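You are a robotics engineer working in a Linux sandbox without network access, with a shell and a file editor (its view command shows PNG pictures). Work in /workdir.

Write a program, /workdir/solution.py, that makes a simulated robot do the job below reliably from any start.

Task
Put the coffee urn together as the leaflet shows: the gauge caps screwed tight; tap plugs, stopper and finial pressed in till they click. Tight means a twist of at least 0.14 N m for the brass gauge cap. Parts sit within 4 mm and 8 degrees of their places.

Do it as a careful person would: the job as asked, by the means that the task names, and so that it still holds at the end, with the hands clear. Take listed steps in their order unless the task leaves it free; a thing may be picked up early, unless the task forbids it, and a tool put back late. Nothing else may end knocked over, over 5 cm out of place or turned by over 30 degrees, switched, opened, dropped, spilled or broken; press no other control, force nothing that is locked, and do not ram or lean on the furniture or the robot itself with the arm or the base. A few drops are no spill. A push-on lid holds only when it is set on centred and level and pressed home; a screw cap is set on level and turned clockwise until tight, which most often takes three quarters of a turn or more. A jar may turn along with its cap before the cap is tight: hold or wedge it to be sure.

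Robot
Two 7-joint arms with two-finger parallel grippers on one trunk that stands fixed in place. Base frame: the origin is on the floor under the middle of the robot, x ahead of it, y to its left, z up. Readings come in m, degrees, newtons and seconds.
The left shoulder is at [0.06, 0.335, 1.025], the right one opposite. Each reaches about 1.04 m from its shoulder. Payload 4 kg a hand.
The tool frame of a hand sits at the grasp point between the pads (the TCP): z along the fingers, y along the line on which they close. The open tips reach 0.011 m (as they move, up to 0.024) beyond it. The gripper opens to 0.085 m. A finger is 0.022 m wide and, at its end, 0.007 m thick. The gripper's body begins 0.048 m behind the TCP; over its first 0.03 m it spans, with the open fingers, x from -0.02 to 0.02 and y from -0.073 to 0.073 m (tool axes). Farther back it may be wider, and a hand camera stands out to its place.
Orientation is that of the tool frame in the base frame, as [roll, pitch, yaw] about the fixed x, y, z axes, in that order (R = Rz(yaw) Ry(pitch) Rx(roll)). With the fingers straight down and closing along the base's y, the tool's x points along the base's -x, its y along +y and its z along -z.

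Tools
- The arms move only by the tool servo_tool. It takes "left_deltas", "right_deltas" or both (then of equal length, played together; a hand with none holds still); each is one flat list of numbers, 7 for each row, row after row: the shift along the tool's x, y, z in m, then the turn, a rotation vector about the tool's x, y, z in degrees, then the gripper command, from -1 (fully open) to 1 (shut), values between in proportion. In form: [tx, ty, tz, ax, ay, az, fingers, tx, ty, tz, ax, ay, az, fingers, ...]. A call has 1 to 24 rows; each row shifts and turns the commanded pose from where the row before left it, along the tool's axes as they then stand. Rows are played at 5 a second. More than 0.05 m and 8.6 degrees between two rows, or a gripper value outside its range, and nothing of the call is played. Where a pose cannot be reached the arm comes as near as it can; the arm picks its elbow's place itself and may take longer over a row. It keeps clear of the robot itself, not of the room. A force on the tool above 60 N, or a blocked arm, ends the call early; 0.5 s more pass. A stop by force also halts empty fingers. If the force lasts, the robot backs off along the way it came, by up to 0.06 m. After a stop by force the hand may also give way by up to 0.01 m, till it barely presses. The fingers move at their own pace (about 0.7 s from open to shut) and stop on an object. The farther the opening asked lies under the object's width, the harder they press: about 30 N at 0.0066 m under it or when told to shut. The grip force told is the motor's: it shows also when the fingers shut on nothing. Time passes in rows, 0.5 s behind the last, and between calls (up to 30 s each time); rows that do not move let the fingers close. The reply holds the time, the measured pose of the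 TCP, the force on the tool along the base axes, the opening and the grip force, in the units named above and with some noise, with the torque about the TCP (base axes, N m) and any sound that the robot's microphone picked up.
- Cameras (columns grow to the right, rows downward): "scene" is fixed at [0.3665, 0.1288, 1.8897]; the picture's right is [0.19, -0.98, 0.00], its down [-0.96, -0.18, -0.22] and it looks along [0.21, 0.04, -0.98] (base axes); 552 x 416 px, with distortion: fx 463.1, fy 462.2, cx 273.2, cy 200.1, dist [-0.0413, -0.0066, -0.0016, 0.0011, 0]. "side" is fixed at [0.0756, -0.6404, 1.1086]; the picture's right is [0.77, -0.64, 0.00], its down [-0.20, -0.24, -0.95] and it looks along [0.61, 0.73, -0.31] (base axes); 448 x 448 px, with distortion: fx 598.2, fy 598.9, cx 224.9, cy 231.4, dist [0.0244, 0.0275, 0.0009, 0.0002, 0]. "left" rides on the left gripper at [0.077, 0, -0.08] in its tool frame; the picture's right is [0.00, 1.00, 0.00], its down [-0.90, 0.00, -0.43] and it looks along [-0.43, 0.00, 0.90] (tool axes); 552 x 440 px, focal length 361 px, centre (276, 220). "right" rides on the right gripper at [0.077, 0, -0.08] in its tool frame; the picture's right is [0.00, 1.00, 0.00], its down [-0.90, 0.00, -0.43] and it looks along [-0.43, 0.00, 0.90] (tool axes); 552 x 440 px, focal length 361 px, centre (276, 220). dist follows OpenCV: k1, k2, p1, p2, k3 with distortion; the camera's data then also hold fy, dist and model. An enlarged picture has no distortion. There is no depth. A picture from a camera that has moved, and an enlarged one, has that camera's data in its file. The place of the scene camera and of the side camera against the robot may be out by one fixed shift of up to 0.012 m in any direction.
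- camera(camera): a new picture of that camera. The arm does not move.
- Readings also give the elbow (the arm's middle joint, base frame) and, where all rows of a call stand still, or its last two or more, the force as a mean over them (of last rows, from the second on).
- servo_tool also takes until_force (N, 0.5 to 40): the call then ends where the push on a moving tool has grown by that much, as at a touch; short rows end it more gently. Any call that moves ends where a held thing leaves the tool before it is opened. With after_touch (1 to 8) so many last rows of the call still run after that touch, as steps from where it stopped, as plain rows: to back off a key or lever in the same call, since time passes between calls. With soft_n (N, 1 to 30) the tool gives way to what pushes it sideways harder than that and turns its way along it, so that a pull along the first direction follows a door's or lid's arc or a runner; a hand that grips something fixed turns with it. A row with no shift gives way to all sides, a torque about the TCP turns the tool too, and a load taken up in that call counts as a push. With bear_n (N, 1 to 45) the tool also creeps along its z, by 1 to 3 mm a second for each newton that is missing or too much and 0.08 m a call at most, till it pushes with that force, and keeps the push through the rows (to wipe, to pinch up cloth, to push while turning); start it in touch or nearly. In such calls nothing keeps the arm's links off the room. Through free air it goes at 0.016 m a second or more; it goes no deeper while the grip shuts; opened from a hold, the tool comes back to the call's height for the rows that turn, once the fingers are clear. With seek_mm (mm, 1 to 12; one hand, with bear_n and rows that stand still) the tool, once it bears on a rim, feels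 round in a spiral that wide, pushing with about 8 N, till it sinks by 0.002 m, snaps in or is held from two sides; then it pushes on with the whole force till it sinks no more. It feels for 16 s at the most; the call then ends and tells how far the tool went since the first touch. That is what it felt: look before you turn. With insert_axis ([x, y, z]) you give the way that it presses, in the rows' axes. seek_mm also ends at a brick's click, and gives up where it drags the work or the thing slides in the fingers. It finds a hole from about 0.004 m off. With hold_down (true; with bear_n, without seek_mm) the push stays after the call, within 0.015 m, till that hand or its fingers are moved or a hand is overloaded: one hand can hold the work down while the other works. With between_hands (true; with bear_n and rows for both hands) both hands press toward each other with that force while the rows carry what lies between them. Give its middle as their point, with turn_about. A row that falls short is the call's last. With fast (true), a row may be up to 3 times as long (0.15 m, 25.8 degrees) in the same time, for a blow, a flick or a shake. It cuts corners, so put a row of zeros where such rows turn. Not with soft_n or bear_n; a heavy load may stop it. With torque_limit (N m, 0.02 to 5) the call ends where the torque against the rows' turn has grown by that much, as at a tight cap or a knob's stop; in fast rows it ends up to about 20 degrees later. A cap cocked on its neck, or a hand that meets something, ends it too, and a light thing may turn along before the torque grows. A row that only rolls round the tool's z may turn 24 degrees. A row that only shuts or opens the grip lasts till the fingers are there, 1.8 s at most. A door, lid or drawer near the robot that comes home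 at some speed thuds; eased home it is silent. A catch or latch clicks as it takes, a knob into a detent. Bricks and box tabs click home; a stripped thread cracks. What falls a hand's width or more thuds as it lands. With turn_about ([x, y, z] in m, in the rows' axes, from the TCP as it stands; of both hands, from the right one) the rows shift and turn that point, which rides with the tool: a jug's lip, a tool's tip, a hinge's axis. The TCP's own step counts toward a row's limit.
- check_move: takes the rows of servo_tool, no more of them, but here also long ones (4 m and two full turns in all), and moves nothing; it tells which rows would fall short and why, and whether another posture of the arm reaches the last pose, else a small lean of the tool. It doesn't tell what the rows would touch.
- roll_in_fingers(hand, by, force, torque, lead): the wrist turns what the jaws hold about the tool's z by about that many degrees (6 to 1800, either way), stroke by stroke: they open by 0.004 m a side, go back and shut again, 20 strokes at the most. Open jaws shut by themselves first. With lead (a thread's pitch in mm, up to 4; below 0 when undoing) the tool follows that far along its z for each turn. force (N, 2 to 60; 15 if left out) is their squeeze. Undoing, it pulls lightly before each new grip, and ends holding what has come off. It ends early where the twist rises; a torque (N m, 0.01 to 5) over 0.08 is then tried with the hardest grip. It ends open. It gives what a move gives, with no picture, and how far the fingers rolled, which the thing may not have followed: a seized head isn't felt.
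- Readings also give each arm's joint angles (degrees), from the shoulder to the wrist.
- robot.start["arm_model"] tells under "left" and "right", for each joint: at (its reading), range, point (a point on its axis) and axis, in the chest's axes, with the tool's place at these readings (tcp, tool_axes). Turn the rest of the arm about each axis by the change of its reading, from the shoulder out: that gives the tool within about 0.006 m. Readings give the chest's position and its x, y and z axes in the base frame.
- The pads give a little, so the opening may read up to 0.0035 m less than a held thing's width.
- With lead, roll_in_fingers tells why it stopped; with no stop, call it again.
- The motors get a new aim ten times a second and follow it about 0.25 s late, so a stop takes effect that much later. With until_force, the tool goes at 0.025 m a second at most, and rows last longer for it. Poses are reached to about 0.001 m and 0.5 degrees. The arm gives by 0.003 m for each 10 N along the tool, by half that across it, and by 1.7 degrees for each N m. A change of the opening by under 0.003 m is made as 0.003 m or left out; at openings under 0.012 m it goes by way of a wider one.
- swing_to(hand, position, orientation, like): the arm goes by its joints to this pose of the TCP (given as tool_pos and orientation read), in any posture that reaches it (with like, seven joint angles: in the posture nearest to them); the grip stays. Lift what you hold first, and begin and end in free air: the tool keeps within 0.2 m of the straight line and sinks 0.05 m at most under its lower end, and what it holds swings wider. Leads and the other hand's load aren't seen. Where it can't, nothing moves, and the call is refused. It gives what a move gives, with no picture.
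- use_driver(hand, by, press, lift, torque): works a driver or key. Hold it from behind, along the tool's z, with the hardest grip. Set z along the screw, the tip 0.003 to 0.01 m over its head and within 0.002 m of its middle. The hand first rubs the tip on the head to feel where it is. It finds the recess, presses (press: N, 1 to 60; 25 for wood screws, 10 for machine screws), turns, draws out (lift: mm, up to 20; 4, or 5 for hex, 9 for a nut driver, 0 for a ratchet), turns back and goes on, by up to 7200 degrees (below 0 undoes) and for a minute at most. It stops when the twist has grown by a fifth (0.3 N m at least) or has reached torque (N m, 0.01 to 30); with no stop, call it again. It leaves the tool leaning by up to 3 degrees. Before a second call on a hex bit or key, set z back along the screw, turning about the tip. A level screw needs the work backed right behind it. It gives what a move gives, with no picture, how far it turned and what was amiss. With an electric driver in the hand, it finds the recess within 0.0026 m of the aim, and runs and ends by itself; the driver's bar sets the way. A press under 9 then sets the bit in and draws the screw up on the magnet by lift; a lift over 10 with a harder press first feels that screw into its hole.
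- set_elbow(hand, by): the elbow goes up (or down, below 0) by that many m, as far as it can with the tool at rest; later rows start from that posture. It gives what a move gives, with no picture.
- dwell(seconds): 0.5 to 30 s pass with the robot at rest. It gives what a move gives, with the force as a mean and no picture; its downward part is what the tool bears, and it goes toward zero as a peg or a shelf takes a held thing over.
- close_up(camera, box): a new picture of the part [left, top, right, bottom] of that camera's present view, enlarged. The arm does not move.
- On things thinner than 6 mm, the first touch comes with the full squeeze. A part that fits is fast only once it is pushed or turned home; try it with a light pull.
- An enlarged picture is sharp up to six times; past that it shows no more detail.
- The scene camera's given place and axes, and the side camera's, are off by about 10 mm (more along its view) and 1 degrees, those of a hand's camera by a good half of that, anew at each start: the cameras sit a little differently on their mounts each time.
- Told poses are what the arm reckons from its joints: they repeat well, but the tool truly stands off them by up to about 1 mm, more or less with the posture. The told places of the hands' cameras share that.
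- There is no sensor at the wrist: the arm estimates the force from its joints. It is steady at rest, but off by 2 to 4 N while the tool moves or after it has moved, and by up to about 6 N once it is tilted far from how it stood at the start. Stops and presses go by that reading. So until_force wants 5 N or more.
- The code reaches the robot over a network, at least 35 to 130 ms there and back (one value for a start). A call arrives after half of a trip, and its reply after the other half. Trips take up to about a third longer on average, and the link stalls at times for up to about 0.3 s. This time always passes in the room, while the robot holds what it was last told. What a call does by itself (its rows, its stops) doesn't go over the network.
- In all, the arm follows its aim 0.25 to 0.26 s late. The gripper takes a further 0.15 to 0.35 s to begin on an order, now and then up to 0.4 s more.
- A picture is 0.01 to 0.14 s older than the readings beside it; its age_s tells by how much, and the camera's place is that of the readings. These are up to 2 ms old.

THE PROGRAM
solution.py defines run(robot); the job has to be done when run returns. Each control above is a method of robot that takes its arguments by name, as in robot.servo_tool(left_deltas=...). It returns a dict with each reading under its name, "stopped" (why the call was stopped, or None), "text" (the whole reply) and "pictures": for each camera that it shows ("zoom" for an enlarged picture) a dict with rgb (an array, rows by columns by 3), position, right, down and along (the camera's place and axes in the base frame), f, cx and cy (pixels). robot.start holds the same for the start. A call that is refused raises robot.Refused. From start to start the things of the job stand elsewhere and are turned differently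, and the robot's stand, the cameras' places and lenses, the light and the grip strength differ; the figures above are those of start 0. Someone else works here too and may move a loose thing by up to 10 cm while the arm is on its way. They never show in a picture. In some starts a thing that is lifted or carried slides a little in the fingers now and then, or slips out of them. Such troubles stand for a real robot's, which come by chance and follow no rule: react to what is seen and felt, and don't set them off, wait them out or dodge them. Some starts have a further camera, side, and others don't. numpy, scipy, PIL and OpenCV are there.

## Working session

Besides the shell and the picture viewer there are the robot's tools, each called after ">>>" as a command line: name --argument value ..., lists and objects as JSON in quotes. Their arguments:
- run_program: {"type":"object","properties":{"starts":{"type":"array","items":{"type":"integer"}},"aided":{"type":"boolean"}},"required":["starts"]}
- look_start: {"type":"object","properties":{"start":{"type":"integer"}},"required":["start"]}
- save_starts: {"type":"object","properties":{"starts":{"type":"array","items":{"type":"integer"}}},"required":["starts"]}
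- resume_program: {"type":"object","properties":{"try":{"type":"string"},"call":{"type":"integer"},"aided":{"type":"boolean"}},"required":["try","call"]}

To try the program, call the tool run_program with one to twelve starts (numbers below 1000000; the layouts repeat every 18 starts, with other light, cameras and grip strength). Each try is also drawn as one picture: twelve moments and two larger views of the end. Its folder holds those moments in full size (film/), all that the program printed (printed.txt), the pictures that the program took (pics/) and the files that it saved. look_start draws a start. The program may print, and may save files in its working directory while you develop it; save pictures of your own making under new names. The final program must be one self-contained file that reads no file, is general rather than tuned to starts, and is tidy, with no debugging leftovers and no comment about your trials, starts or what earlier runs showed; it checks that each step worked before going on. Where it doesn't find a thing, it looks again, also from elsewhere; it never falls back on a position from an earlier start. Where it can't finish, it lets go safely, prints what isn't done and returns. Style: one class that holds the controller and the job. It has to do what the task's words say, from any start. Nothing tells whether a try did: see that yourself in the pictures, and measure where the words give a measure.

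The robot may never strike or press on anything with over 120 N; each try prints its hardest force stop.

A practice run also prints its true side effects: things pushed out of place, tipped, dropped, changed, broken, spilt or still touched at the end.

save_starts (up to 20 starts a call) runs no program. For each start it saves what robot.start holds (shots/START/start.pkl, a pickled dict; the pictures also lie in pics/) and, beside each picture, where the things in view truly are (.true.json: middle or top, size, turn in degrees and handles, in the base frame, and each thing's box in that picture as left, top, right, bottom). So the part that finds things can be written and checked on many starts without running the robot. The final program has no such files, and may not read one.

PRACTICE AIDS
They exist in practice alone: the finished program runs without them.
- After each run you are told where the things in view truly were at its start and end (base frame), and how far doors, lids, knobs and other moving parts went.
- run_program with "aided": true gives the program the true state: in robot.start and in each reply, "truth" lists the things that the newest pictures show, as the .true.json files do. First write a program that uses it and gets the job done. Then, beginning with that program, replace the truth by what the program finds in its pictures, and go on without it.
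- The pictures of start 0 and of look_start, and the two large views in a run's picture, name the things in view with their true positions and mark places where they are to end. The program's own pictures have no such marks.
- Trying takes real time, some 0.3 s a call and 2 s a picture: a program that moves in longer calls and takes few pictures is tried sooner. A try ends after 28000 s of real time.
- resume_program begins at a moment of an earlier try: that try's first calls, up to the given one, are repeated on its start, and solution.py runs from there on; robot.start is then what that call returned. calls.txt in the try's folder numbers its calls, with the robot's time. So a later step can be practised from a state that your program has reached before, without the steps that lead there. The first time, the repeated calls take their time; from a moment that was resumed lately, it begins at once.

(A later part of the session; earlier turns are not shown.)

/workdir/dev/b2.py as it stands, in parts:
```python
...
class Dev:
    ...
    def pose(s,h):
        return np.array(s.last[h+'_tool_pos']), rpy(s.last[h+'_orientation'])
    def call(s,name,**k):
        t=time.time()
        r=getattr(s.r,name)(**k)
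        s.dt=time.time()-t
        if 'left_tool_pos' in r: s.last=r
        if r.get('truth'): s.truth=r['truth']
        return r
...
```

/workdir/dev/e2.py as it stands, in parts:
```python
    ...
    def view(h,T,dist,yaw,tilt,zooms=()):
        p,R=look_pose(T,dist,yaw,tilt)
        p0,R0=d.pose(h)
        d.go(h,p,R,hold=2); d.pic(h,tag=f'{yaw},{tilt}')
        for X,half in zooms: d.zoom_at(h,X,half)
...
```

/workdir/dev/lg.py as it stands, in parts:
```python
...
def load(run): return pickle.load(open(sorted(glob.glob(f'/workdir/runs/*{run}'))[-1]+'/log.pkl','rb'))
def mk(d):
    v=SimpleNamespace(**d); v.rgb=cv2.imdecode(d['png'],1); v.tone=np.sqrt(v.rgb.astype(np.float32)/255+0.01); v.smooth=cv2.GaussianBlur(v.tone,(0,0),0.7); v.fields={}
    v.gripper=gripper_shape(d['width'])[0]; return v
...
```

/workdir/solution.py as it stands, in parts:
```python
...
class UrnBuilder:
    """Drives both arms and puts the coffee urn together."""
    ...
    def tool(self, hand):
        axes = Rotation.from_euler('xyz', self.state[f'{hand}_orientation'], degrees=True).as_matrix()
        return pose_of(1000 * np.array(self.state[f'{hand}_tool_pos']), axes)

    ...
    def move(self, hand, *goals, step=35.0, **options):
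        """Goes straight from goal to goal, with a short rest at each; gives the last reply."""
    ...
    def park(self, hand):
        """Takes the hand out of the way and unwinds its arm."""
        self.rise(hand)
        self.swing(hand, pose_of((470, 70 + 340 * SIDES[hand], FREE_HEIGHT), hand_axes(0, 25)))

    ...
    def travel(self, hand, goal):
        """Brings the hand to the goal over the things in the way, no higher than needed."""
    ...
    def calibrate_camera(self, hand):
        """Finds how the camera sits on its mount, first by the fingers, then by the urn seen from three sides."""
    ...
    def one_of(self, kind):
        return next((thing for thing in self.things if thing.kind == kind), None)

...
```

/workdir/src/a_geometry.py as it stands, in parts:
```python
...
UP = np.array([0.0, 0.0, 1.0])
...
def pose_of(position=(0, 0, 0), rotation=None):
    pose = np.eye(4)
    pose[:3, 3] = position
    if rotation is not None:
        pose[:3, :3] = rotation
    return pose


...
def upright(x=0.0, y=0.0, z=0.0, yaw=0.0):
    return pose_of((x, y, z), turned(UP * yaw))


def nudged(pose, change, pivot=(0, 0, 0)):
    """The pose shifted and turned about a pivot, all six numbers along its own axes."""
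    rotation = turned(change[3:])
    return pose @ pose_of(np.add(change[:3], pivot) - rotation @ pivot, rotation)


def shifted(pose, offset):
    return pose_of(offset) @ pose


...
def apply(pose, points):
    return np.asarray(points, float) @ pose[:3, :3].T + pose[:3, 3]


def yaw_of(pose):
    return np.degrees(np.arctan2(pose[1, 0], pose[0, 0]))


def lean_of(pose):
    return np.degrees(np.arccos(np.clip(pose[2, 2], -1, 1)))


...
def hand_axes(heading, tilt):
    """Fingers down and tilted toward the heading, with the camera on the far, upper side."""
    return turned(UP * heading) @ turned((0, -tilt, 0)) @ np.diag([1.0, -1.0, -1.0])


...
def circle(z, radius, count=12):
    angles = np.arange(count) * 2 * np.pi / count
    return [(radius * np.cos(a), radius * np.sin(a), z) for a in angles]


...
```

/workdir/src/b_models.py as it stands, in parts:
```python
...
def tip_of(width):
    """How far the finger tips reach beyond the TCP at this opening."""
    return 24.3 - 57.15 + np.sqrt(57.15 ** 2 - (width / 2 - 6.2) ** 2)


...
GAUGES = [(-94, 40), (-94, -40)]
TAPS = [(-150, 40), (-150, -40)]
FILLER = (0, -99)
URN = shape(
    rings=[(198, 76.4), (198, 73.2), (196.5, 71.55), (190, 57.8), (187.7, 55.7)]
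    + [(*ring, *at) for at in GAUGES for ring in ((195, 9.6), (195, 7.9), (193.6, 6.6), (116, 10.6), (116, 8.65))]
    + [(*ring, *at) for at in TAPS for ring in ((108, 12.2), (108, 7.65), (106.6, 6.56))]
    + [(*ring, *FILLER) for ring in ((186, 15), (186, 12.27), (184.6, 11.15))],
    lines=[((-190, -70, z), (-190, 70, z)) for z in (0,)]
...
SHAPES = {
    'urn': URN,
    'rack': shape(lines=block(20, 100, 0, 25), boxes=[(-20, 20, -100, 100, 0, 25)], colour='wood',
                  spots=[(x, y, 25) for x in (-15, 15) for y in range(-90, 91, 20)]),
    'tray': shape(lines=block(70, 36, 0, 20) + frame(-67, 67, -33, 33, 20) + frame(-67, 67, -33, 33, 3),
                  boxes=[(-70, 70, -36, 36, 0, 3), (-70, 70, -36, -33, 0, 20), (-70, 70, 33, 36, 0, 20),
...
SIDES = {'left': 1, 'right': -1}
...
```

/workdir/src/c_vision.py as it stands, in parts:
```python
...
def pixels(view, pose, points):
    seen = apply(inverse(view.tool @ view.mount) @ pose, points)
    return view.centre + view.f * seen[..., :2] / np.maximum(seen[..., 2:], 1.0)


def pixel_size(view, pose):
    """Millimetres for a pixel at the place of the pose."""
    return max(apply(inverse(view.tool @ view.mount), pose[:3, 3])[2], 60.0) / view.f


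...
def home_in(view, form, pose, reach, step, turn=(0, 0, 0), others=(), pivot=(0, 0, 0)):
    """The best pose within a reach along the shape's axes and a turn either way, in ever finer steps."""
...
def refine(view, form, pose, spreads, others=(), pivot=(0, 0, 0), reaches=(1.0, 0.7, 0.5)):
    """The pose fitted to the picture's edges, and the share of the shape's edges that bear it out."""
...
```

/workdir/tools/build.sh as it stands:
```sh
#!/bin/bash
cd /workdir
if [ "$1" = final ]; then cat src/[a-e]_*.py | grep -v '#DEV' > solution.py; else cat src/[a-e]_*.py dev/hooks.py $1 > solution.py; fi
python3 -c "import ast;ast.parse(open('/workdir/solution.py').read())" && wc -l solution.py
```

```bash
cd /workdir; python3 tools/s.py start4 start7 start8 start10; ls runs | tail -8; ls runs/033_start7 runs/033_start7/film
```

```text
033_start4
p31 tray l c10 T0 b0.10[-11.1 56.6 0.3] !! tray: the tray is no longer where it was
p34 tray l c11 T0 b0.68 g0.66 B0.67 g0.73 g0.77 B0.82 h-0.8 S[-150.9 -1.6 4.0] 0.69
p41 grid l c13 T50 b0.86 g0.92 g0.89 B0.72 g0.49 h0.7
p47 blue plug r c6 T45 b0.60 g0.66 g0.47 B0.67 g0.52 B0.61 h5.0 *snap S[0.8 -0.3 -3.0] 0.55 0.56[-0.7 0.4 2.6]
p54 red plug r c4 T45 b0.59 g0.63 g0.49 B0.69 g0.47 B0.63 h4.4 *snap S[0.7 -0.3 -1.0] 0.55 0.59
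p61 glass r c8 T35 b0.48 g0.43 g0.59 B0.70 g0.61 B0.71 h-0.3 S[1.1 -0.3 -1.0] 0.44 0.17
p68 glass r c8 T35 b0.52 g0.49 g0.50[0.6 -0.9 -3.0] B0.64 g0.51 B0.67 h3.0[-0.3 -0.1 -3.2] S[0.6 -0.4 4.0] 0.44 0.31[0.5 0.8 -4.2]
p75 seal r c10 T30 b0.89 g0.75 g0.65 B0.75 g0.63 B0.76 h-0.4[0.3 -0.1 6.1]t2 S[-0.1 0.3 -0.9] 0.81 0.77
p82 seal r c9 T20 b0.84 g0.69 g0.57[-0.1 -0.3 -2.7] B0.71 g0.58[-0.3 -0.8 -3.3] B0.73 h-0.6 S[0 0.2 2.0] 0.73 0.80
p89 cap r c1 T25 b0.65 g0.61 g0.69 B0.77 g0.69 B0.76 h-0.2 S[0.3 0.2 1.1] 0.69 0.71 B0.79 r920.0 r143.0
p97 cap r c1 T25 b0.70 g0.61 g0.64 B0.72 g0.64 B0.70 h0.7 S[0.3 0 2.0] 0.71 0.68 B0.79 r920.0 r143.0
p105 stopper r c11 T40 b0.66 g0.65 g0.63 B0.71 g0.59 B0.73 h1.1 *snap S[0.1 0.1 -0.3] 0.58 0.70
p112 pot l c4 T30 b0.66 g0.64 g0.63 g0.62 h-0.1 S[0.7 0.5 0.5] 0.65 0.64
p119 basket l c1 T30 b0.80 g0.77 g0.76 g0.77 h0.7 S[2.5 0.2 0.4] 0.77 0.76
p126 spreader l c8 T20 b0.47 g0.51 <slid [0.1 0.2 -8.0] 0.19> g0.77 B0.66 g0.78 B0.69 h2.5 S[2.0 0 5.0] 0.46 0.74[-1.2 -0.2 -4.3]
p133 lid r c1 T35 b0.53 g0.59 g0.58 g0.59 h2.0[-0.2 -0.8 -2.3] S[-0.3 0.6 0.3] 0.65 0.65
p140 finial r c3 T35 b0.63 g0.63 g0.69 B0.59 g0.70 B0.61 h1.5 *snap S[0.8 -0.2 -2.0] 0.71 0.63[-0.3 0 2.8]
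033_start7
p29 tray l c11 T0 b0.32[4.5 41.4 0.5] g0.24[4.4 40.8 0.1] B0.71 g0.19[-0.8 34.9 0.1]t2 <slid [-6.7 -0.0 -1.5] 0.73> g0.25[0.2 42.7 -0.4]t2 <slid [1.0 -0.3 -2.3] 2.54> h2.4[0.3 41.6 2.8]t5 S[-152.0 -3.3 5.1] 0.43[-0.1 44.2 4.3]t5
p37 grid l c13 T50 b0.66 g0.91 g0.84 B0.31 g0.58 h16.4 SEEK g0.61t2 h16.4 SEEK g0.71 h16.3 SEEK g0.69t2 h16.8 SEEK h15.4t2 SEEK g0.67t2 h15.7 SEEK g0.75t2 h15.9 SEEK !! grid: the grid does not go into its seat g0.87 !! grid: there is no room to put the grid in as it is held g0.89 !! grid: there is no room to put the grid in as it is held g0.90 !! grid: there is no room to put the grid in as it is held g0.89 !! grid: there is no room to put the grid in as it is held !! RuntimeError: there is no room to put the grid in as it is held
033_start8
p29 tray l c10 T0 b0.70[1.3 2.4 -2.0] g0.48 <slid [-0.2 -1.6 -2.7] 4.36> B0.63 g0.59[1.0 1.9 -2.8]t4 <slid [0.3 -0.1 3.7] 0.21> g0.67[1.7 1.3 -3.0]t4 B0.62 h2.3[1.7 1.0 -2.9]t2 S[-149.8 2.9 4.6] 0.72[-0.8 -1.8 -2.4]
p37 grid l c14 T50 b0.87[1.4 0.5 -3.3] g0.84[1.5 0 -4.3] !! grid: there is no room to put the grid in as it is held g0.84[1.5 0.1 -3.3] !! grid: there is no room to put the grid in as it is held g0.84[1.5 0.1 -3.3] !! grid: there is no room to put the grid in as it is held g0.85[1.5 0.2 -4.2] !! grid: there is no room to put the grid in as it is held g0.85[1.5 0.2 -4.3] !! grid: there is no room to put the grid in as it is held !! RuntimeError: there is no room to put the grid in as it is held
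033_start10
p37 tray l c11 T0 b0.67[0.4 -2.5 1.1] g0.71[-0.8 -2.9 2.4] B0.70 g0.70[-0.3 -2.5 3.3]t2 <slid [-5.2 0.2 -7.2] 1.43> g0.75[0 -2.7 2.9]t2 h-1.4[0.1 -2.0 3.8] S[-151.3 -0.9 4.6] 0.72
p45 grid l c14 T50 b0.86[-0.1 0.4 2.7] g0.94 g0.89 B0.75 g0.53 h1.0
p52 blue plug r c3 T45 b0.40 g0.45 g0.29 B0.50 g0.28 B0.43 h19.7 SEEK h7.0 *snap S[-3.3 0.4 3.0] 0.38 0.49
p59 red plug r c1 T45 b0.43 g0.43 g0.30 B0.60 g0.31 B0.46 h18.0 SEEK h6.2 *snap S[-2.6 0 2.0] 0.41 0.52
p73 glass r c8 T35 b0.47 g0.38 g0.47[-1.0 -0.8 -2.3] B0.70 g0.53 B0.69 h1.0 S[1.4 1.6 -1.0] 0.48 0.26
p80 glass r c8 T35 b0.36 g0.51 g0.44 B0.60 g0.52 B0.63 h-0.1 S[1.7 0.1 0] 0.42 0.38
p87 seal r c9 T30 b0.87 g0.68 *thud g0.02[15.0 -181.7 -230.7] !! seal: the seal has slipped out of the fingers
p92 seal r c13 T20 b0.76 g0.44 g0.58 B0.71 g0.60 B0.71 h-1.5[-0.1 -1.0 4.4]t5 S[0.6 0.3 -1.0] 0.74 0.81
p99 seal r c9 T20 b0.81t180 g0.42t179 g0.30[-0.2 -0.6 -2.7]t179 B0.61 g0.35[-3.4 -0.1 -1.0]t179 <slid [2.5 -0.3 -1.0] 0.06> B0.63 h2.9[-3.6 0 5.1]t158 S[1.7 0.5 -3.1] 0.46 0.48[-5.1 -2.2 9.1]t136
p106 cap r c1 T25 b0.60 g0.61 g0.63 B0.72 g0.56 B0.68 h12.8 SEEK h3.8t2 SEEK h-1.1 S[-0.1 2.6 -0.9] 0.71 0.71 B0.69 r920.0 r154.0
p114 cap r c2 T25 b0.65 g0.54 g0.59 B0.53 g0.55 B0.54 h22.2t4 SEEK h18.5t4 SEEK g0.59t2 B0.54 h19.1t3 SEEK g0.58 B0.52 h18.4 SEEK g0.61 B0.53 h18.7t11 SEEK g0.47[0.1 -2.4 0.3]t12 B0.55 h19.0[-0.6 -2.4 0.5]t12 SEEK g0.48t14 B0.54 h18.9t13 SEEK !! cap: the cap does not go into its seat g0.48[-1.0 -2.7 0.3]t17 g0.52[-0.6 -2.5 1.0]t17 B0.57 g0.46[-0.9 -2.8 0.9]t16 B0.64 h16.0[-0.3 -3.1 0.9]t16 SEEK h14.0[-1.6 -3.7 1.9]t26 SEEK g0.46[-2.0 -4.6 2.9]t31 B0.36 !! cap: the right hand did not get where it should: out of reach g0.45[-2.0 -4.5 2.4]t31 *thud g0.51[-2.6 -4.7 2.2]t32 B0.56 g0.50[-2.8 -4.3 2.9]t31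 B0.53 h19.2[-2.3 -4.4 2.6]t31 SEEK h6.3[-2.9 -4.9 2.5]t30 SEEK h-1.2[-2.1 -4.4 2.0]t31 S[1.3 -3.4 0.1] 0.32 0.43[2.2 -2.6 -1.3] B0.61 r920.0 r143.0
p134 stopper r c11 T40 b0.68 g0.57 g0.49 B0.63 g0.51t2 B0.65 h18.0t2 SEEK h9.2 SEEK *snap S[2.0 -1.4 7.9] 0.62 0.49 !! pot: there is no room to take the pot and put it in !! pot: there is no room to take the pot and put it in !! pot: there is no room to take the pot and put it in !! pot: there is no room to take the pot and put it in !! pot: there is no room to take the pot and put it in !! RuntimeError: there is no room to take the pot and put it in
032_start6
032_start7
032_start8
032_start9
033_start10
033_start4
033_start7
033_start8
runs/033_start7:
calls.txt
film
film.png
log.pkl
out.txt
pics
printed.txt
solution.py

runs/033_start7/film:
00_0s.png
01_28s.png
02_40s.png
03_64s.png
04_82s.png
05_104s.png
06_117s.png
07_138s.png
08_164s.png
09_227s.png
10_268s.png
11_319s.png
```

View /workdir/start0/pics/000_scene.png

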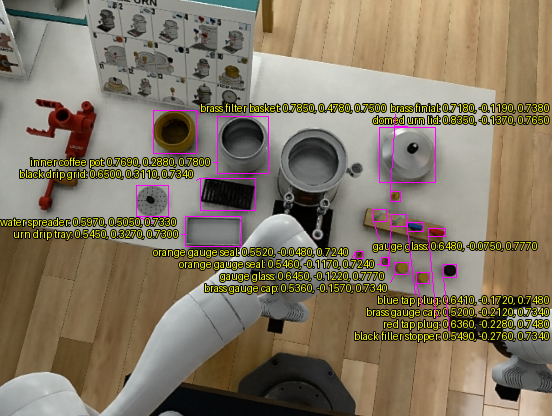

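```bash
cd /workdir; for r in runs/03*; do echo -n "$(basename $r): "; grep calibrated $r/out.txt | awk 'NR%2==0' | sed 's/ *calibrated//' | tr '\n' '|'; echo; done; ls shots | tr '\n' ' '; python3 - <<'E'
import json,glob
for d in sorted(glob.glob('/workdir/shots/*'),key=lambda s:int(s.split('/')[-1]))[:20]:
    f=glob.glob(d+'/**/*scene*.true.json',recursive=True)
    t=json.load(open(f[0])); t=t if isinstance(t,list) else t.get('things',t)
    print(d.split('/')[-1],[ (x['name'][:8],x.get('foot_top_z')) for x in t if x['name'] in('urn drip tray','domed urn lid')],len(t))
E
```

```text
030_start0: 
031_start0: 
032_start10:  left (0.68 0.69 0.70) 0.16 [717.2 109.7 717.4] -0.06| right (0.66 0.69 0.68) 0.43 [715.9 109.9 721.3] 0.27|
032_start3:  left (0.62 0.69 0.71) 0.08 [717.0 109.9 719.9] -0.07| right (0.68 0.70 0.70) 0.24 [716.6 109.9 721.4] -0.10|
032_start4:  left (0.66 0.67 0.66) 0.17 [717.8 109.9 720.0] 0.09| right (0.65 0.70 0.71) 0.12 [717.5 110.0 720.1] -0.04|
032_start5:  left (0.67 0.70 0.70) 0.12 [716.5 109.6 719.5] -0.06| right (0.63 0.69 0.66) 0.50 [717.7 109.3 721.4] 0.10|
032_start6:  left (0.69 0.71 0.71) 0.10 [717.1 109.5 719.9] -0.01| right (0.67 0.71 0.69) 0.21 [718.0 108.8 720.0] -0.06|
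032_start7:  left (0.68 0.70 0.70) 0.09 [717.2 109.3 719.9] -0.03| right (0.67 0.69 0.69) 0.20 [717.3 110.3 720.1] -0.03|
032_start8:  left (0.67 0.69 0.71) 0.41 [716.9 109.0 722.6] -0.74| right (0.66 0.67 0.70) 0.08 [717.2 109.7 720.4] -0.01|
032_start9:  left (0.66 0.67 0.67) 0.24 [717.2 109.7 719.7] 0.03| right (0.64 0.65 0.68) 0.10 [717.1 109.5 719.3] -0.02|
033_start10:  left (0.67 0.70 0.69) 0.19 [717.2 109.6 717.5] 0.02| right (0.66 0.69 0.68) 0.43 [715.9 109.8 721.2] 0.21|
033_start4:  left (0.65 0.68 0.67) 0.13 [717.3 109.7 719.9] 0.06| right (0.66 0.68 0.71) 0.16 [717.1 110.1 719.9] 0.04|
033_start7:  left (0.69 0.70 0.71) 0.12 [716.9 109.3 719.9] 0.01| right (0.67 0.69 0.69) 0.17 [717.5 110.2 720.2] -0.04|
033_start8:  left (0.66 0.69 0.70) 0.30 [717.0 109.0 722.8] -0.70| right (0.66 0.67 0.70) 0.10 [717.1 109.7 720.3] -0.06|
0 1 10 11 12 13 14 15 16 17 2 3 4 5 6 7 8 9 0 [('domed ur', [0.72, 0.811]), ('urn drip', [0.72, 0.74])] 16
1 [('domed ur', [0.72, 0.811]), ('urn drip', [0.72, 0.74])] 16
2 [('domed ur', [0.72, 0.811]), ('urn drip', [0.72, 0.74])] 16
3 [('domed ur', [0.72, 0.811]), ('urn drip', [0.72, 0.74])] 16
4 [('domed ur', [0.72, 0.811]), ('urn drip', [0.72, 0.74])] 16
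5 [('domed ur', [0.72, 0.811]), ('urn drip', [0.72, 0.74])] 16
6 [('domed ur', [0.72, 0.811]), ('urn drip', [0.72, 0.74])] 16
7 [('domed ur', [0.72, 0.811]), ('urn drip', [0.72, 0.74])] 16
8 [('domed ur', [0.72, 0.811]), ('urn drip', [0.72, 0.74])] 16
9 [('domed ur', [0.72, 0.811]), ('urn drip', [0.72, 0.74])] 16
10 [('domed ur', [0.72, 0.811]), ('urn drip', [0.72, 0.74])] 16
11 [('domed ur', [0.72, 0.811]), ('urn drip', [0.72, 0.74])] 16
12 [('domed ur', [0.72, 0.811]), ('urn drip', [0.72, 0.74])] 16
13 [('domed ur', [0.72, 0.811]), ('urn drip', [0.72, 0.74])] 16
14 [('domed ur', [0.72, 0.811]), ('urn drip', [0.72, 0.74])] 16
15 [('domed ur', [0.72, 0.811]), ('urn drip', [0.72, 0.74])] 16
16 [('domed ur', [0.72, 0.811]), ('urn drip', [0.72, 0.74])] 16
17 [('domed ur', [0.72, 0.811]), ('urn drip', [0.72, 0.74])] 16grep: runs/030_start0/out.txt: No such file or directory
grep: runs/031_start0/out.txt: No such file or directory
```

```bash
cd /workdir; for r in runs/0[23]*; do if grep -q 'left the tool\|thud' $r/out.txt 2>/dev/null; then echo "== $r"; grep -B4 -m1 'left the tool\|thud' $r/out.txt | sed 's/ j=\[[^]]*\]//' | cut -c1-230; fi; done
```

```text
== runs/026_start0
   height 5.94 | true-est [24.5 25.1 19.7] tilt 51
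#189 t=362 rbear [611.1 150.0 941.4]  F[-3.1 0.1 11.8] w=11.6 g=29.7 ['the right tool went since the first touch: [-0.0071,0.0044,-0.0065]']
#190 t=364 r [611.4 150.0 941.0] e[0.3 0.0 0.4][0.2 -0.4 0.0] F[-3.2 -0.2 11.5] w=11.6 g=29.9 
   height -1.06 | true-est [32.4 32.3 40.8] tilt 81
#191 t=366 r [611.4 150.0 940.6]  F[-1.4 0.6 2.4] w=18.4 g=0.0 ['heard: thud']
== runs/028_start2
#247 t=350 r [501.8 -82.9 786.6] e[0.2 0.1 -0.7][0.3 -0.1 -0.1] F[0.4 1.7 -1.4] w=18.0 g=1.3 
   pic 82 #248
   grip 0.66 | true-est [0.2 -0.3 0.5] tilt 0
   place 8.69 30.00
#250 t=354 r [620.4 68.9 978.8] e[-0.4 0.3 0.6][-0.2 -0.2 0.2] F[0.8 0.9 -0.1] w=17.6 g=0.1 ['heard: thud']
== runs/032_start5
#466 t=930 l [560.4 442.3 796.0] e[-0.5 -0.1 0.0][-0.2 0.1 -0.2] F[-2.0 1.6 -1.6] w=18.0 g=39.6 
   pic 141 #467
   grip 0.65 | true-est [0.5 0.3 -0.9] tilt 0
   place 6.27 0.00
#469 t=935 l [663.6 221.9 1001.5] e[-51.5 112.8 -3.7][0.3 -0.6 10.4] F[-1.8 0.3 -0.2] w=0.0 g=32.3 ['heard: thud','stopped in row 15 (left hand): the held thing left the tool; the commanded pose is now the measured one']
== runs/032_start7
tray: the tray does not go into its seat
   pic 35 #88
   grip 0.47 | true-est [0.4 -0.1 -3.8] tilt 2
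   place 3.74 -90.00
#90 t=174 l [518.9 106.3 932.8] e[-78.7 -19.3 -86.0][31.8 30.3 -78.1] F[0.1 1.6 0.8] w=0.0 g=19.3 ['stopped in row 6 (left hand): the held thing left the tool; the commanded pose is now the measured one']
== runs/033_start10
#247 t=365 r [560.9 -34.1 788.7] e[-0.3 0.1 -0.3][0.0 -0.1 -0.2] F[0.8 -0.3 0.3] w=16.8 g=1.6 
   pic 88 #248
   grip 0.68 | true-est [-0.1 -0.5 -1.2] tilt 0
   place 7.75 45.00
#250 t=370 r [616.5 145.9 978.2] e[-0.3 0.8 -1.2][-0.3 0.4 0.2] F[-0.5 -0.9 0.7] w=16.3 g=0.1 ['heard: thud']
```

```bash
cd /workdir; cat dev/lg.py dev/x0.py dev/x1.py dev/h2.py; for s in 0 8 10; do cat shots/$s/pics/*left.json | tr -d ' \n' | cut -c1-400; echo; done; grep -h 'calibrated\|fingers\|  urn' runs/033_start8/out.txt runs/033_start10/out.txt
```

```text
"""Offline access to logged pictures."""
import pickle,glob,sys
exec(''.join(open(f).read() for f in sorted(glob.glob('/workdir/src/[a-c]_*.py'))))
np.set_printoptions(precision=1, suppress=True, linewidth=200)
NAMES={'pot':'inner coffee pot','basket':'brass filter basket','spreader':'water spreader','lid':'domed urn lid','tray':'urn drip tray','grid':'black drip grid','glass':'gauge glass','seal':'orange gauge seal','finial':'brass finial','cap':'brass gauge cap','blue plug':'blue tap plug','red plug':'red tap plug','stopper':'black filler stopper'}
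def load(run): return pickle.load(open(sorted(glob.glob(f'/workdir/runs/*{run}'))[-1]+'/log.pkl','rb'))
def mk(d):
    v=SimpleNamespace(**d); v.rgb=cv2.imdecode(d['png'],1); v.tone=np.sqrt(v.rgb.astype(np.float32)/255+0.01); v.smooth=cv2.GaussianBlur(v.tone,(0,0),0.7); v.fields={}
    v.gripper=gripper_shape(d['width'])[0]; return v
def true_err(d,kind,pose):
    c=[t for t in d['truth'] or [] if t['name']==NAMES.get(kind)]
    mid=apply(pose,(0,0,c[0]['size'][2]*500)); t=min(c,key=lambda t:np.linalg.norm(np.array(t['centre'])*1000-mid))
    return np.array(t['centre'])*1000-mid,t['tilt']
def held(L):
    for d in L:
        if d['marks'] and d['marks'][0][0] in HANDLING and abs(d['width']-HANDLING[d['marks'][0][0]].width)<2.8 and d['width']>1: yield d
def draw(v,form,pose,col,im=None,sc=1,others=()):
    im=cv2.resize(v.rgb[...,::-1],None,fx=sc,fy=sc,interpolation=cv2.INTER_CUBIC) if im is None else im
    for p in pixels(v,pose,outline(v,form,pose,5*pixel_size(v,pose)/sc,others)[0]): cv2.circle(im,tuple(int(x) for x in (p*sc-.5)*8),8,col,-1,cv2.LINE_AA,3)
    return im
def tile(ims,c,name='/workdir/v/a.png'):
    h,w=ims[0].shape[:2]; ims=[cv2.resize(i,(w,h)) for i in ims]+[np.zeros((h,w,3),np.uint8)]*(-len(ims)%c)
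    cv2.imwrite(name,np.vstack([np.hstack(ims[i:i+c]) for i in range(0,len(ims),c)]))

def bare(robot,**fingers):
    b=UrnBuilder.__new__(UrnBuilder); b.robot=robot; b.state=robot.start; b.fingers={'left':85,'right':85,**fingers}; b.aims={'left':None,'right':None}
    b.views=[]; b.n=0; b.spent={}; b.truth=robot.start.get('truth'); return b
def shot(b,h,name,box=None):
    p=b.call('camera',camera=h)['pictures'][h] if box is None else b.call('close_up',camera=h,box=box)['pictures']['zoom']
    cv2.imwrite(name+'.png',np.asarray(p['rgb'])[...,::-1])
def run(robot):
    b=bare(robot,right=31.7); h='right'; R=b.tool(h)[:3,:3]; b.trace=lambda *a:None
    P=lambda *p: pose_of(p,R)
    def seal():
        b.call('camera',camera=h); t=min([t for t in b.truth if 'seal' in t['name']],key=lambda t:np.linalg.norm(np.array(t['centre'])*1000-b.tool(h)[:3,3])); return np.round(np.array(t['centre'])*1000).tolist(),t['tilt']
    for w,dx,dy in ((16.5,0,0),(15.5,0,0),(14,0,0),(16.5,0,0.8),(16.5,-0.8,0),(15.5,0.8,0)):
        c=np.array(seal()[0]); b.go(h,P(c[0]-5.5,c[1]-2.8,746.6),step=8)
        b.set_fingers(h,w); b.go(h,P(547,-50.7,980),P(617.5,146.4,980),P(617.5,146.4,959))
        b.go(h,P(617.5+dx,146.4+dy,957)); s0=seal(); w0=b.width(h)
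        r=b.move(h,P(617.5+dx,146.4+dy,940),step=8,until_force=8); s1=seal(); w1=b.width(h); z=b.tool(h)[:3,3]
        b.set_fingers(h,26); s2=seal()
        print(w,dx,dy,'w',round(w0,1),round(w1,1),s0,s1,s2,z,r['right_wrist_force'],bool(r['stopped']))
        b.go(h,P(617.5,146.4,s2[0][2]+22.3)); b.set_fingers(h,15); b.go(h,P(617.5,146.4,980),step=8); b.go(h,P(547,-50.7,980),P(547,-50.7,749)); b.set_fingers(h,31)
exec(open('/workdir/dev/lg.py').read())
import collections
rng=np.random.default_rng(0)
res=collections.defaultdict(list)
for run in sys.argv[1:]:
    L=load(run)
    for d in held(L):
        k,p=d['marks'][0][:2]; e0,t0=true_err(d,k,p)
        if np.abs(e0).max()>15 or k in WIDE: continue
        v=mk(d)
        f,q=fit_in_fingers(v,k,p,()); e1,_=true_err(d,k,f)
        if np.abs(e0).max()>3: print(run[-7:],d['index'],k,e0,t0,'->',e1,round(lean_of(f),1),round(q,2)); continue
        s=np.array([rng.uniform(-4,4),0,rng.uniform(0,6)])
        g,q2=fit_in_fingers(v,k,p@pose_of(s),()); e2,_=true_err(d,k,g)
        res[k].append([np.hypot(*e0[:2]),abs(e0[2]),np.hypot(*e1[:2]),abs(e1[2]),np.hypot(*e2[:2]),abs(e2[2]),lean_of(f),q*10])
for k,r in res.items():
    r=np.array(r); print(f'{k:10s}',len(r),'mean',r.mean(0),'max',r.max(0)[:-1],'minq',r[:,-1].min().round(1))
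{"position":[0.3622,0.1331,1.1234],"right":[0.0028,1.0,0.0006],"down":[0.9032,-0.0028,0.4291],"along":[0.4291,-0.0006,-0.9032],"f":361.1,"cx":276.0,"cy":220.0,"age_s":0.088}

{"position":[0.4412,0.1636,1.1202],"right":[0.001,1.0,-0.0],"down":[0.9034,-0.0009,0.4288],"along":[0.4288,-0.0004,-0.9034],"f":361.1,"cx":276.0,"cy":220.0,"age_s":0.032}

{"position":[0.424,0.2098,1.103],"right":[-0.0001,1.0,-0.0001],"down":[0.9018,0.0001,0.4323],"along":[0.4323,-0.0001,-0.9018],"f":361.1,"cx":276.0,"cy":220.0,"age_s":0.016}

   fingers 0.93
   urn [718.6 107.7 722.9] 0.69
   calibrated left (0.66 0.69 0.70) 0.32 [717.0 108.9 722.9] -0.69
   calibrated left (0.66 0.69 0.70) 0.30 [717.0 109.0 722.8] -0.70
   fingers 1.00
   calibrated right (0.66 0.67 0.70) 0.10 [717.2 109.7 720.3] -0.05
   calibrated right (0.66 0.67 0.70) 0.10 [717.1 109.7 720.3] -0.06
   fingers 0.95
   urn [716.9 110.1 717.5] 0.69
   calibrated left (0.67 0.70 0.69) 0.20 [717.2 109.5 717.5] 0.00
   calibrated left (0.67 0.70 0.69) 0.19 [717.2 109.6 717.5] 0.02
   fingers 0.98
   calibrated right (0.66 0.69 0.68) 0.30 [715.9 109.6 721.8] 0.12
   calibrated right (0.66 0.69 0.68) 0.43 [715.9 109.8 721.2] 0.21
seal: the seal has slipped out of the fingers
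#337 t=580 l [622.4 151.3 945.2]  F[-0.3 -0.6 -0.8] w=42.0 g=0.1 j=[-2,49,-44,62,32,80,164] ['fingers rolled: 920.0','strokes: 6']
#338 t=616 l [622.4 151.3 944.4]  F[-1.6 0.8 -0.6] w=42.4 g=0.1 j=[10,44,-16,62,11,75,54] ['fingers rolled: 154.0','strokes: 4','stopped: the twist at the wrist rose to the torque asked for']
#434 t=908 l [620.1 65.5 943.9]  F[0.6 -0.6 -0.4] w=41.5 g=0.0 j=[10,52,-39,53,30,83,159] ['fingers rolled: 920.0','strokes: 6']
#435 t=935 l [619.5 65.2 943.3]  F[1.8 -0.4 -1.1] w=41.3 g=0.0 j=[15,49,-25,53,19,80,96] ['fingers rolled: 143.0','strokes: 3','stopped: the twist at the wrist rose to the torque asked for']
spent {'servo_tool': (259, 379), 'swing_to': (11, 15), 'check_move': (60, 23), 'camera': (112, 59), 'close_up': (33, 28), 'roll_in_fingers': (4, 105), 'dwell': (5, 6)} 785 cpu 144
```

```bash
cd /workdir; python3 tools/pv.py 033_start8 1:4 c=3 s=1 n=1; cp v/a.png v/b.png;  python3 tools/pv.py 033_start10 1:4 c=3 s=1 n=1; python3 -c "
import cv2,numpy as np
cv2.imwrite('v/a.png',np.vstack([cv2.imread('v/b.png'),cv2.imread('v/a.png')]))"
```

```text
(no output)
```

View /workdir/v/a.png

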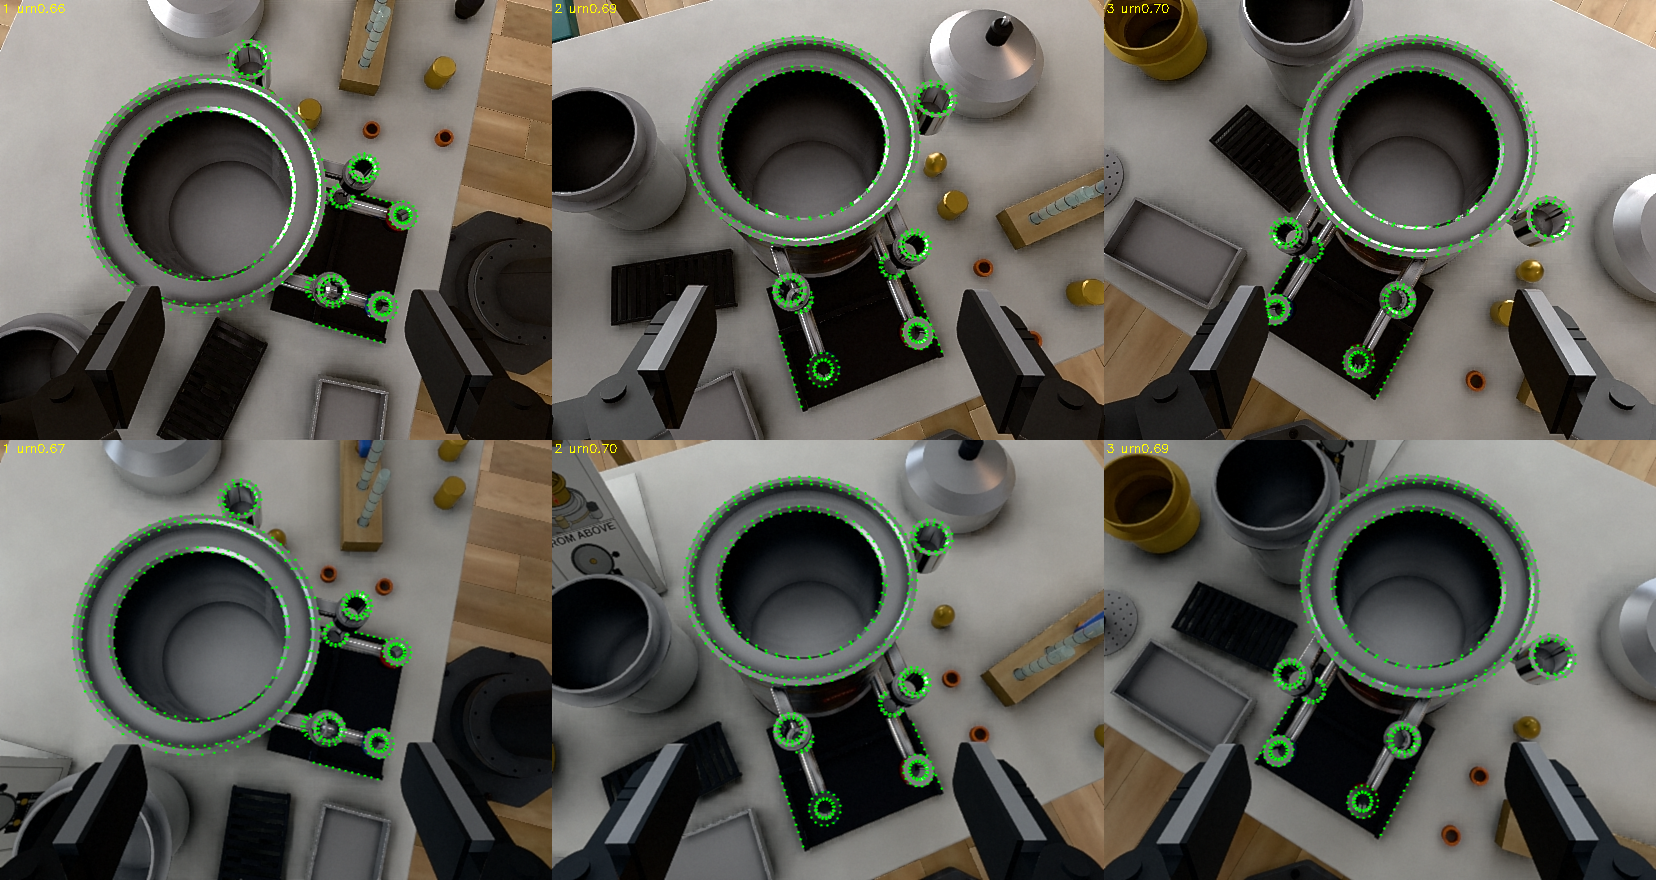

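```bash
cd /workdir; cat > dev/c1.py <<'E'
exec(open('/workdir/dev/lg.py').read())
np.set_printoptions(precision=2)
urn_marks = np.array(circle(198, 75, 4) + [(*at, z) for at in GAUGES for z in (116, 195)] + [(*at, 108) for at in TAPS] + [(*FILLER, 186)])
finger_marks = np.array([(10, y, z) for y in (-46, 46) for z in (-15, 8)])
def cal(views,urn_poses,finger_poses,sf,zs,wf=4):
    first=upright(717.2,109.6,720)
    spreads=np.array([7,7,7,.8,.8,.8,30,30,zs,.1,.1,10,sf])
    def errors(view,mount,pose,app,marks,k):
        ch=pixels(SimpleNamespace(**{**vars(view),'mount':mount,'f':view.f*(1+k/100)}),pose,marks)-pixels(view,app,marks)
        return ch.ravel()*pixel_size(view,app@pose_of(marks.mean(0)))
    def res(x):
        m,u=nudged(views[0].mount,x[:6]),nudged(first,x[6:12])
        return np.concatenate([errors(v,m,u,p,urn_marks,x[12]) for v,p in zip(views,urn_poses)]+[wf*errors(v,m,v.tool,p,finger_marks,x[12]) for v,p in finger_poses]+[.5*x/spreads])
    f=least_squares(res,np.zeros(13),loss='soft_l1'); n=len(urn_marks)*2*len(views)
    return f.x,np.sqrt(np.mean(f.fun[:n]**2)),np.sqrt(np.mean(f.fun[n:-13]**2))/wf
for run in sys.argv[1:]:
    L=load(run)
    for hand in SIDES:
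        ds=[d for d in L[:40] if d['hand']==hand and len(d['marks'])>=6 and all(m[0]=='urn' for m in d['marks']) and len(d['marks'])==6][:3]
        if len(ds)<3: continue
        vs=[mk(d) for d in ds]; us=[]
        for v,d in zip(vs,ds):
            p=d['marks'][-1][1]; p=home_in(v,URN,upright(717.2,109.6,720),(5,5,0),1,(0,0,2),(),(-50,0,170)); p,_=refine(v,URN,p,[4,4,4,2,2,2],(),(-50,0,170),(1,1,.7,.5,.5)); us.append(p)
        fs=[(v,refine(v,v.gripper,v.tool,[1,1,1,.5,.5,.5],reaches=(.7,.5,.4))[0]) for v in vs]
        for sf,zs in((1e-3,30),(3,30),(1e-3,.3),(3,.3)):
            x,a,b=cal(vs,us,fs,sf,zs); print(run[-7:],hand[0],sf,zs,'mount',x[:6],'urn',x[[6,7,8,11]],'f%',round(x[12],2),round(a,2),round(b,3))
E
python3 dev/c1.py 033_start8 033_start10 033_start4 032_start5
```

```text
_start8 l 0.001 30 mount [-0.46 -0.29  0.06 -0.17  0.21 -0.02] urn [-1.43 -1.03  0.22 -0.69] f% 0.0 0.66 0.092
_start8 l 3 30 mount [-0.46 -0.36 -0.31 -0.21  0.21 -0.02] urn [-1.38 -1.02 -0.31 -0.7 ] f% 0.36 0.66 0.093
_start8 l 0.001 0.3 mount [-0.45 -0.32  0.07 -0.19  0.21 -0.02] urn [-1.48 -1.03  0.09 -0.69] f% 0.0 0.66 0.093
_start8 l 3 0.3 mount [-0.46 -0.32 -0.15 -0.19  0.21 -0.02] urn [-1.39 -1.03 -0.03 -0.69] f% 0.2 0.66 0.093
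_start8 r 0.001 30 mount [ 0.01 -0.   -0.    0.   -0.    0.  ] urn [-0.06  0.06  0.32 -0.06] f% -0.0 0.1 0.023
_start8 r 3 30 mount [ 0.01  0.04  0.24  0.03 -0.    0.  ] urn [-0.1   0.06  0.77 -0.06] f% -0.29 0.09 0.025
_start8 r 0.001 0.3 mount [ 0.01 -0.02  0.01 -0.01 -0.    0.  ] urn [-0.09  0.04  0.18 -0.06] f% 0.0 0.1 0.024
_start8 r 3 0.3 mount [ 0.   -0.02 -0.08 -0.01 -0.    0.  ] urn [-0.06  0.05  0.09 -0.06] f% 0.1 0.1 0.024
start10 l 0.001 30 mount [ 0.03  0.01 -0.02  0.   -0.01  0.02] urn [-0.02 -0.05 -2.52  0.  ] f% -0.0 0.22 0.018
start10 l 3 30 mount [ 0.02  0.05  0.18  0.03 -0.    0.02] urn [-0.04 -0.06 -2.16  0.  ] f% -0.22 0.22 0.02
start10 l 0.001 0.3 mount [ 0.02  0.08 -0.07  0.05 -0.    0.02] urn [ 0.17 -0.02 -1.95  0.01] f% -0.0 0.23 0.025
start10 l 3 0.3 mount [-0.    0.26  1.08  0.16  0.01  0.01] urn [-0.07 -0.11 -0.25  0.01] f% -1.28 0.22 0.053
start10 r 0.001 30 mount [ 0.18  0.14  0.22  0.02 -0.04  0.01] urn [-1.28  0.16  0.98  0.2 ] f% -0.0 0.22 0.065
start10 r 3 30 mount [ 0.19  0.23  0.71  0.07 -0.04  0.01] urn [-1.35  0.17  1.77  0.19] f% -0.53 0.21 0.068
start10 r 0.001 0.3 mount [ 0.2   0.1   0.27 -0.01 -0.04  0.02] urn [-1.38  0.12  0.59  0.19] f% 0.0 0.23 0.067
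start10 r 3 0.3 mount [ 0.19  0.06 -0.11 -0.03 -0.04  0.02] urn [-1.28  0.13  0.21  0.2 ] f% 0.39 0.24 0.068
_start4 l 0.001 30 mount [ 0. -0.  0. -0. -0. -0.] urn [ 0.12  0.13 -0.12  0.07] f% 0.0 0.13 0.032
_start4 l 3 30 mount [ 0.01 -0.03 -0.12 -0.01 -0.   -0.  ] urn [ 0.13  0.14 -0.29  0.07] f% 0.12 0.13 0.032
_start4 l 0.001 0.3 mount [ 0.    0.01 -0.01  0.   -0.   -0.  ] urn [ 0.13  0.14 -0.06  0.07] f% -0.0 0.13 0.032
_start4 l 3 0.3 mount [ 0.    0.01  0.04  0.01 -0.   -0.  ] urn [ 0.12  0.13 -0.03  0.07] f% -0.04 0.13 0.032
_start4 r 0.001 30 mount [-0.01  0.   -0.    0.    0.   -0.01] urn [-0.1   0.51 -0.08  0.05] f% -0.0 0.15 0.044
_start4 r 3 30 mount [-0.01  0.04  0.2   0.02  0.   -0.01] urn [-0.12  0.51  0.19  0.05] f% -0.19 0.15 0.044
_start4 r 0.001 0.3 mount [-0.01  0.01 -0.    0.    0.   -0.01] urn [-0.09  0.51 -0.04  0.05] f% -0.0 0.15 0.044
_start4 r 3 0.3 mount [-0.01  0.02  0.09  0.01  0.   -0.01] urn [-0.12  0.51  0.02  0.05] f% -0.09 0.15 0.044
_start5 l 0.001 30 mount [-0.01 -0.   -0.   -0.    0.   -0.  ] urn [-0.68 -0.02 -0.47 -0.05] f% 0.0 0.13 0.024
_start5 l 3 30 mount [-0.   -0.05 -0.23 -0.03 -0.   -0.  ] urn [-0.65 -0.01 -0.96 -0.05] f% 0.29 0.12 0.027
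_start5 l 0.001 0.3 mount [-0.01  0.02 -0.02  0.02  0.   -0.  ] urn [-0.63 -0.01 -0.26 -0.05] f% -0.0 0.14 0.025
_start5 l 3 0.3 mount [-0.01  0.04  0.13  0.02  0.   -0.  ] urn [-0.68 -0.03 -0.1  -0.05] f% -0.17 0.14 0.025
_start5 r 0.001 30 mount [-0.03 -0.02 -0.09 -0.    0.01 -0.  ] urn [ 0.51 -0.27  1.52  0.1 ] f% -0.0 0.55 0.039
_start5 r 3 30 mount [-0.03  0.01  0.04  0.01  0.01 -0.  ] urn [ 0.5  -0.27  1.74  0.1 ] f% -0.15 0.55 0.04
_start5 r 0.001 0.3 mount [-0.02 -0.1  -0.04 -0.05  0.   -0.  ] urn [ 0.38 -0.33  0.93  0.11] f% 0.0 0.57 0.042
_start5 r 3 0.3 mount [-0.03 -0.18 -0.75 -0.09  0.01 -0.  ] urn [ 0.55 -0.31  0.19  0.1 ] f% 0.74 0.56 0.048
```

```bash
cd /workdir; cat > dev/c2.py <<'E'
exec(open('/workdir/dev/lg.py').read())
np.set_printoptions(precision=2)
for run in sys.argv[1:]:
    L=load(run)
    for hand in SIDES:
        ds=[d for d in L if d['hand']==hand and any(m[0]=='urn' and m[2]>.55 for m in d['marks'])]
        ds=ds[:9]+ds[9::5][:5]
        for d in ds:
            if d['index']>100 and run=='033_start10': continue
            v=mk(d); v.mount=ds[2]['mount']
            p=[m for m in d['marks'] if m[0]=='urn'][-1][1]
            others=[(SHAPES[m[0]],m[1]) for m in d['marks'] if m[0]!='urn'][:1]
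            p=home_in(v,URN,p,(3,3,0),1,(0,0,0),others,(-50,0,170))
            for _ in range(2): p,s=refine(v,URN,p,[4,4,4,.3,.3,1],others,(-50,0,170),(1,.7,.5,.5))
            cam=v.tool@v.mount; mid=apply(p,(-30,0,190)); e=mid-np.array([687.2,109.6,910]); sight=mid-cam[:3,3]; D=np.linalg.norm(sight)
            print(run[-7:],hand[0],d['index'],'D',round(D),'tilt',round(180-lean_of(v.tool)),'hd',round(yaw_of(v.tool)),'err',e,'cam',e@cam[:3,:3],'along%',round(100*e@sight/D/D,2),'yaw',round(yaw_of(p),2),round(s,2))
E
python3 dev/c2.py 033_start10 033_start8
```

```text
start10 l 0 D 320 tilt 30 hd 0 err [ 1.03 -8.97 -2.51] cam [ 8.96 -0.83  2.6 ] along% 0.92 yaw 17.64 0.49
start10 l 1 D 232 tilt 35 hd -76 err [-0.56  0.35 -2.55] cam [0.45 0.9  2.43] along% 1.01 yaw 0.05 0.85
start10 l 2 D 239 tilt 42 hd -20 err [-0.22 -0.02 -2.58] cam [0.08 0.93 2.41] along% 0.95 yaw -0.03 0.84
start10 l 3 D 236 tilt 38 hd 30 err [-0.74 -0.12 -2.62] cam [-0.27  1.25  2.4 ] along% 0.95 yaw 0.01 0.85
start10 l 39 D 241 tilt 40 hd -5 err [-0.01 -0.15 -2.48] cam [0.13 0.61 2.41] along% 0.96 yaw 0.04 0.6
start10 r 15 D 227 tilt 35 hd 92 err [-1.59  0.31  1.36] cam [-1.58 -0.59 -1.29] along% -0.61 yaw 0.13 0.73
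start10 r 16 D 234 tilt 42 hd 36 err [-1.23  0.45  1.22] cam [-1.09  0.34 -1.38] along% -0.62 yaw 0.05 0.72
start10 r 17 D 232 tilt 38 hd -14 err [-0.91  0.36  1.01] cam [-0.13  0.72 -1.2 ] along% -0.55 yaw 0.26 0.69
start10 r 61 D 174 tilt 46 hd 0 err [-0.24  1.2   1.29] cam [-1.18 -0.24 -1.3 ] along% -0.38 yaw 0.03 0.56
start10 r 75 D 273 tilt 36 hd 46 err [-1.36  0.13  1.67] cam [-1.03  0.54 -1.82] along% -0.7 yaw 0.42 0.73
start10 r 76 D 255 tilt 35 hd 45 err [-1.3   0.39  1.62] cam [-1.2   0.36 -1.71] along% -0.75 yaw 0.26 0.77
start10 r 82 D 269 tilt 35 hd 31 err [-1.19  0.34  0.78] cam [-0.89  0.71 -0.92] along% -0.35 yaw 0.01 0.7
start10 r 83 D 253 tilt 35 hd 30 err [-1.32  0.54  0.74] cam [-1.14  0.72 -0.88] along% -0.35 yaw 0.12 0.72
start10 r 94 D 189 tilt 20 hd 45 err [-0.46  1.27  1.84] cam [-1.21 -0.4  -1.9 ] along% -1.18 yaw 0.46 0.8
start10 r 95 D 175 tilt 20 hd 45 err [-0.25  1.4   1.83] cam [-1.17 -0.66 -1.89] along% -1.29 yaw 0.47 0.77
_start8 l 0 D 325 tilt 30 hd 0 err [ 0.71 -8.72  3.01] cam [ 8.69 -0.93 -3.04] along% -0.78 yaw 15.09 0.54
_start8 l 1 D 233 tilt 35 hd -75 err [-1.05 -0.4   2.99] cam [ 1.08 -0.62 -2.94] along% -1.28 yaw -0.62 0.89
_start8 l 2 D 238 tilt 42 hd -21 err [-1.26 -0.48  2.97] cam [ 0.86  0.13 -3.15] along% -1.33 yaw -0.58 0.87
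_start8 l 3 D 236 tilt 38 hd 30 err [-0.31 -0.9   2.84] cam [ 0.59  0.08 -2.93] along% -1.23 yaw -0.61 0.88
_start8 l 31 D 234 tilt 40 hd -5 err [-1.14 -1.37  2.66] cam [ 1.44  0.31 -2.85] along% -1.23 yaw 0.62 0.52
_start8 l 33 D 189 tilt 4 hd -89 err [-1.32 -2.88  2.21] cam [ 1.17 -1.6  -3.32] along% -0.94 yaw 0.06 0.59
_start8 r 12 D 233 tilt 35 hd 92 err [-0.33 -0.    0.26] cam [-0.33 -0.04 -0.26] along% -0.12 yaw -0.11 0.84
_start8 r 13 D 240 tilt 42 hd 36 err [-0.11  0.11  0.34] cam [-0.16 -0.07 -0.33] along% -0.14 yaw -0.04 0.83
_start8 r 14 D 239 tilt 38 hd -13 err [-0.3   0.09  0.29] cam [-0.01  0.24 -0.35] along% -0.16 yaw -0.01 0.85
```

```bash
cd /workdir; cat > /tmp/x.py <<'E'

def build(self):
    for hand in SIDES: self.park(hand)
    for hand in SIDES:
        self.calibrate_camera(hand)
        urn=self.one_of('urn')
        self.fingers[hand]=0
        zs=[]
        for tilt,at in ((0,(-74.8,0,198)),(35,(-74.8,0,198)),(0,(-183,0,4))):
            axes=hand_axes(0,tilt)
            low=(0,0,tip_of(0)) if tilt==0 else (-11,0,tip_of(0))
            P=pose_of(apply(urn.pose,at)-axes@low,axes)
            if at[2]<10: axes=hand_axes(-90*SIDES[hand],0); P=pose_of(apply(urn.pose,(-195,0,4))-axes@low,axes)
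            self.travel(hand,shifted(P,UP*(15 if at[2]>10 else 120)))
            self.move(hand,shifted(P,UP*8))
            self.call('dwell',seconds=1); f0=self.state[f'{hand}_wrist_force'][2]
            z=[]
            for d in (4,2,0,-2,-4,-6):
                self.move(hand,shifted(P,UP*(d-(urn.pose[2,3]-720)))); self.call('dwell',seconds=.5)
                z.append((round(apply(self.tool(hand),low)[2]-720-at[2],1),round(self.state[f'{hand}_wrist_force'][2]-f0,1)))
                if z[-1][1]>9: break
            self.aims[hand]=None
            self.move(hand,shifted(P,UP*(25 if at[2]>10 else 130)))
            print(hand,'seen',round(urn.pose[2,3]-720,1),tilt,at[2],[(float(a),float(b)) for a,b in z])
UrnBuilder.build=build
E
tools/build.sh /tmp/x.py
```

```text
1302 solution.py
```

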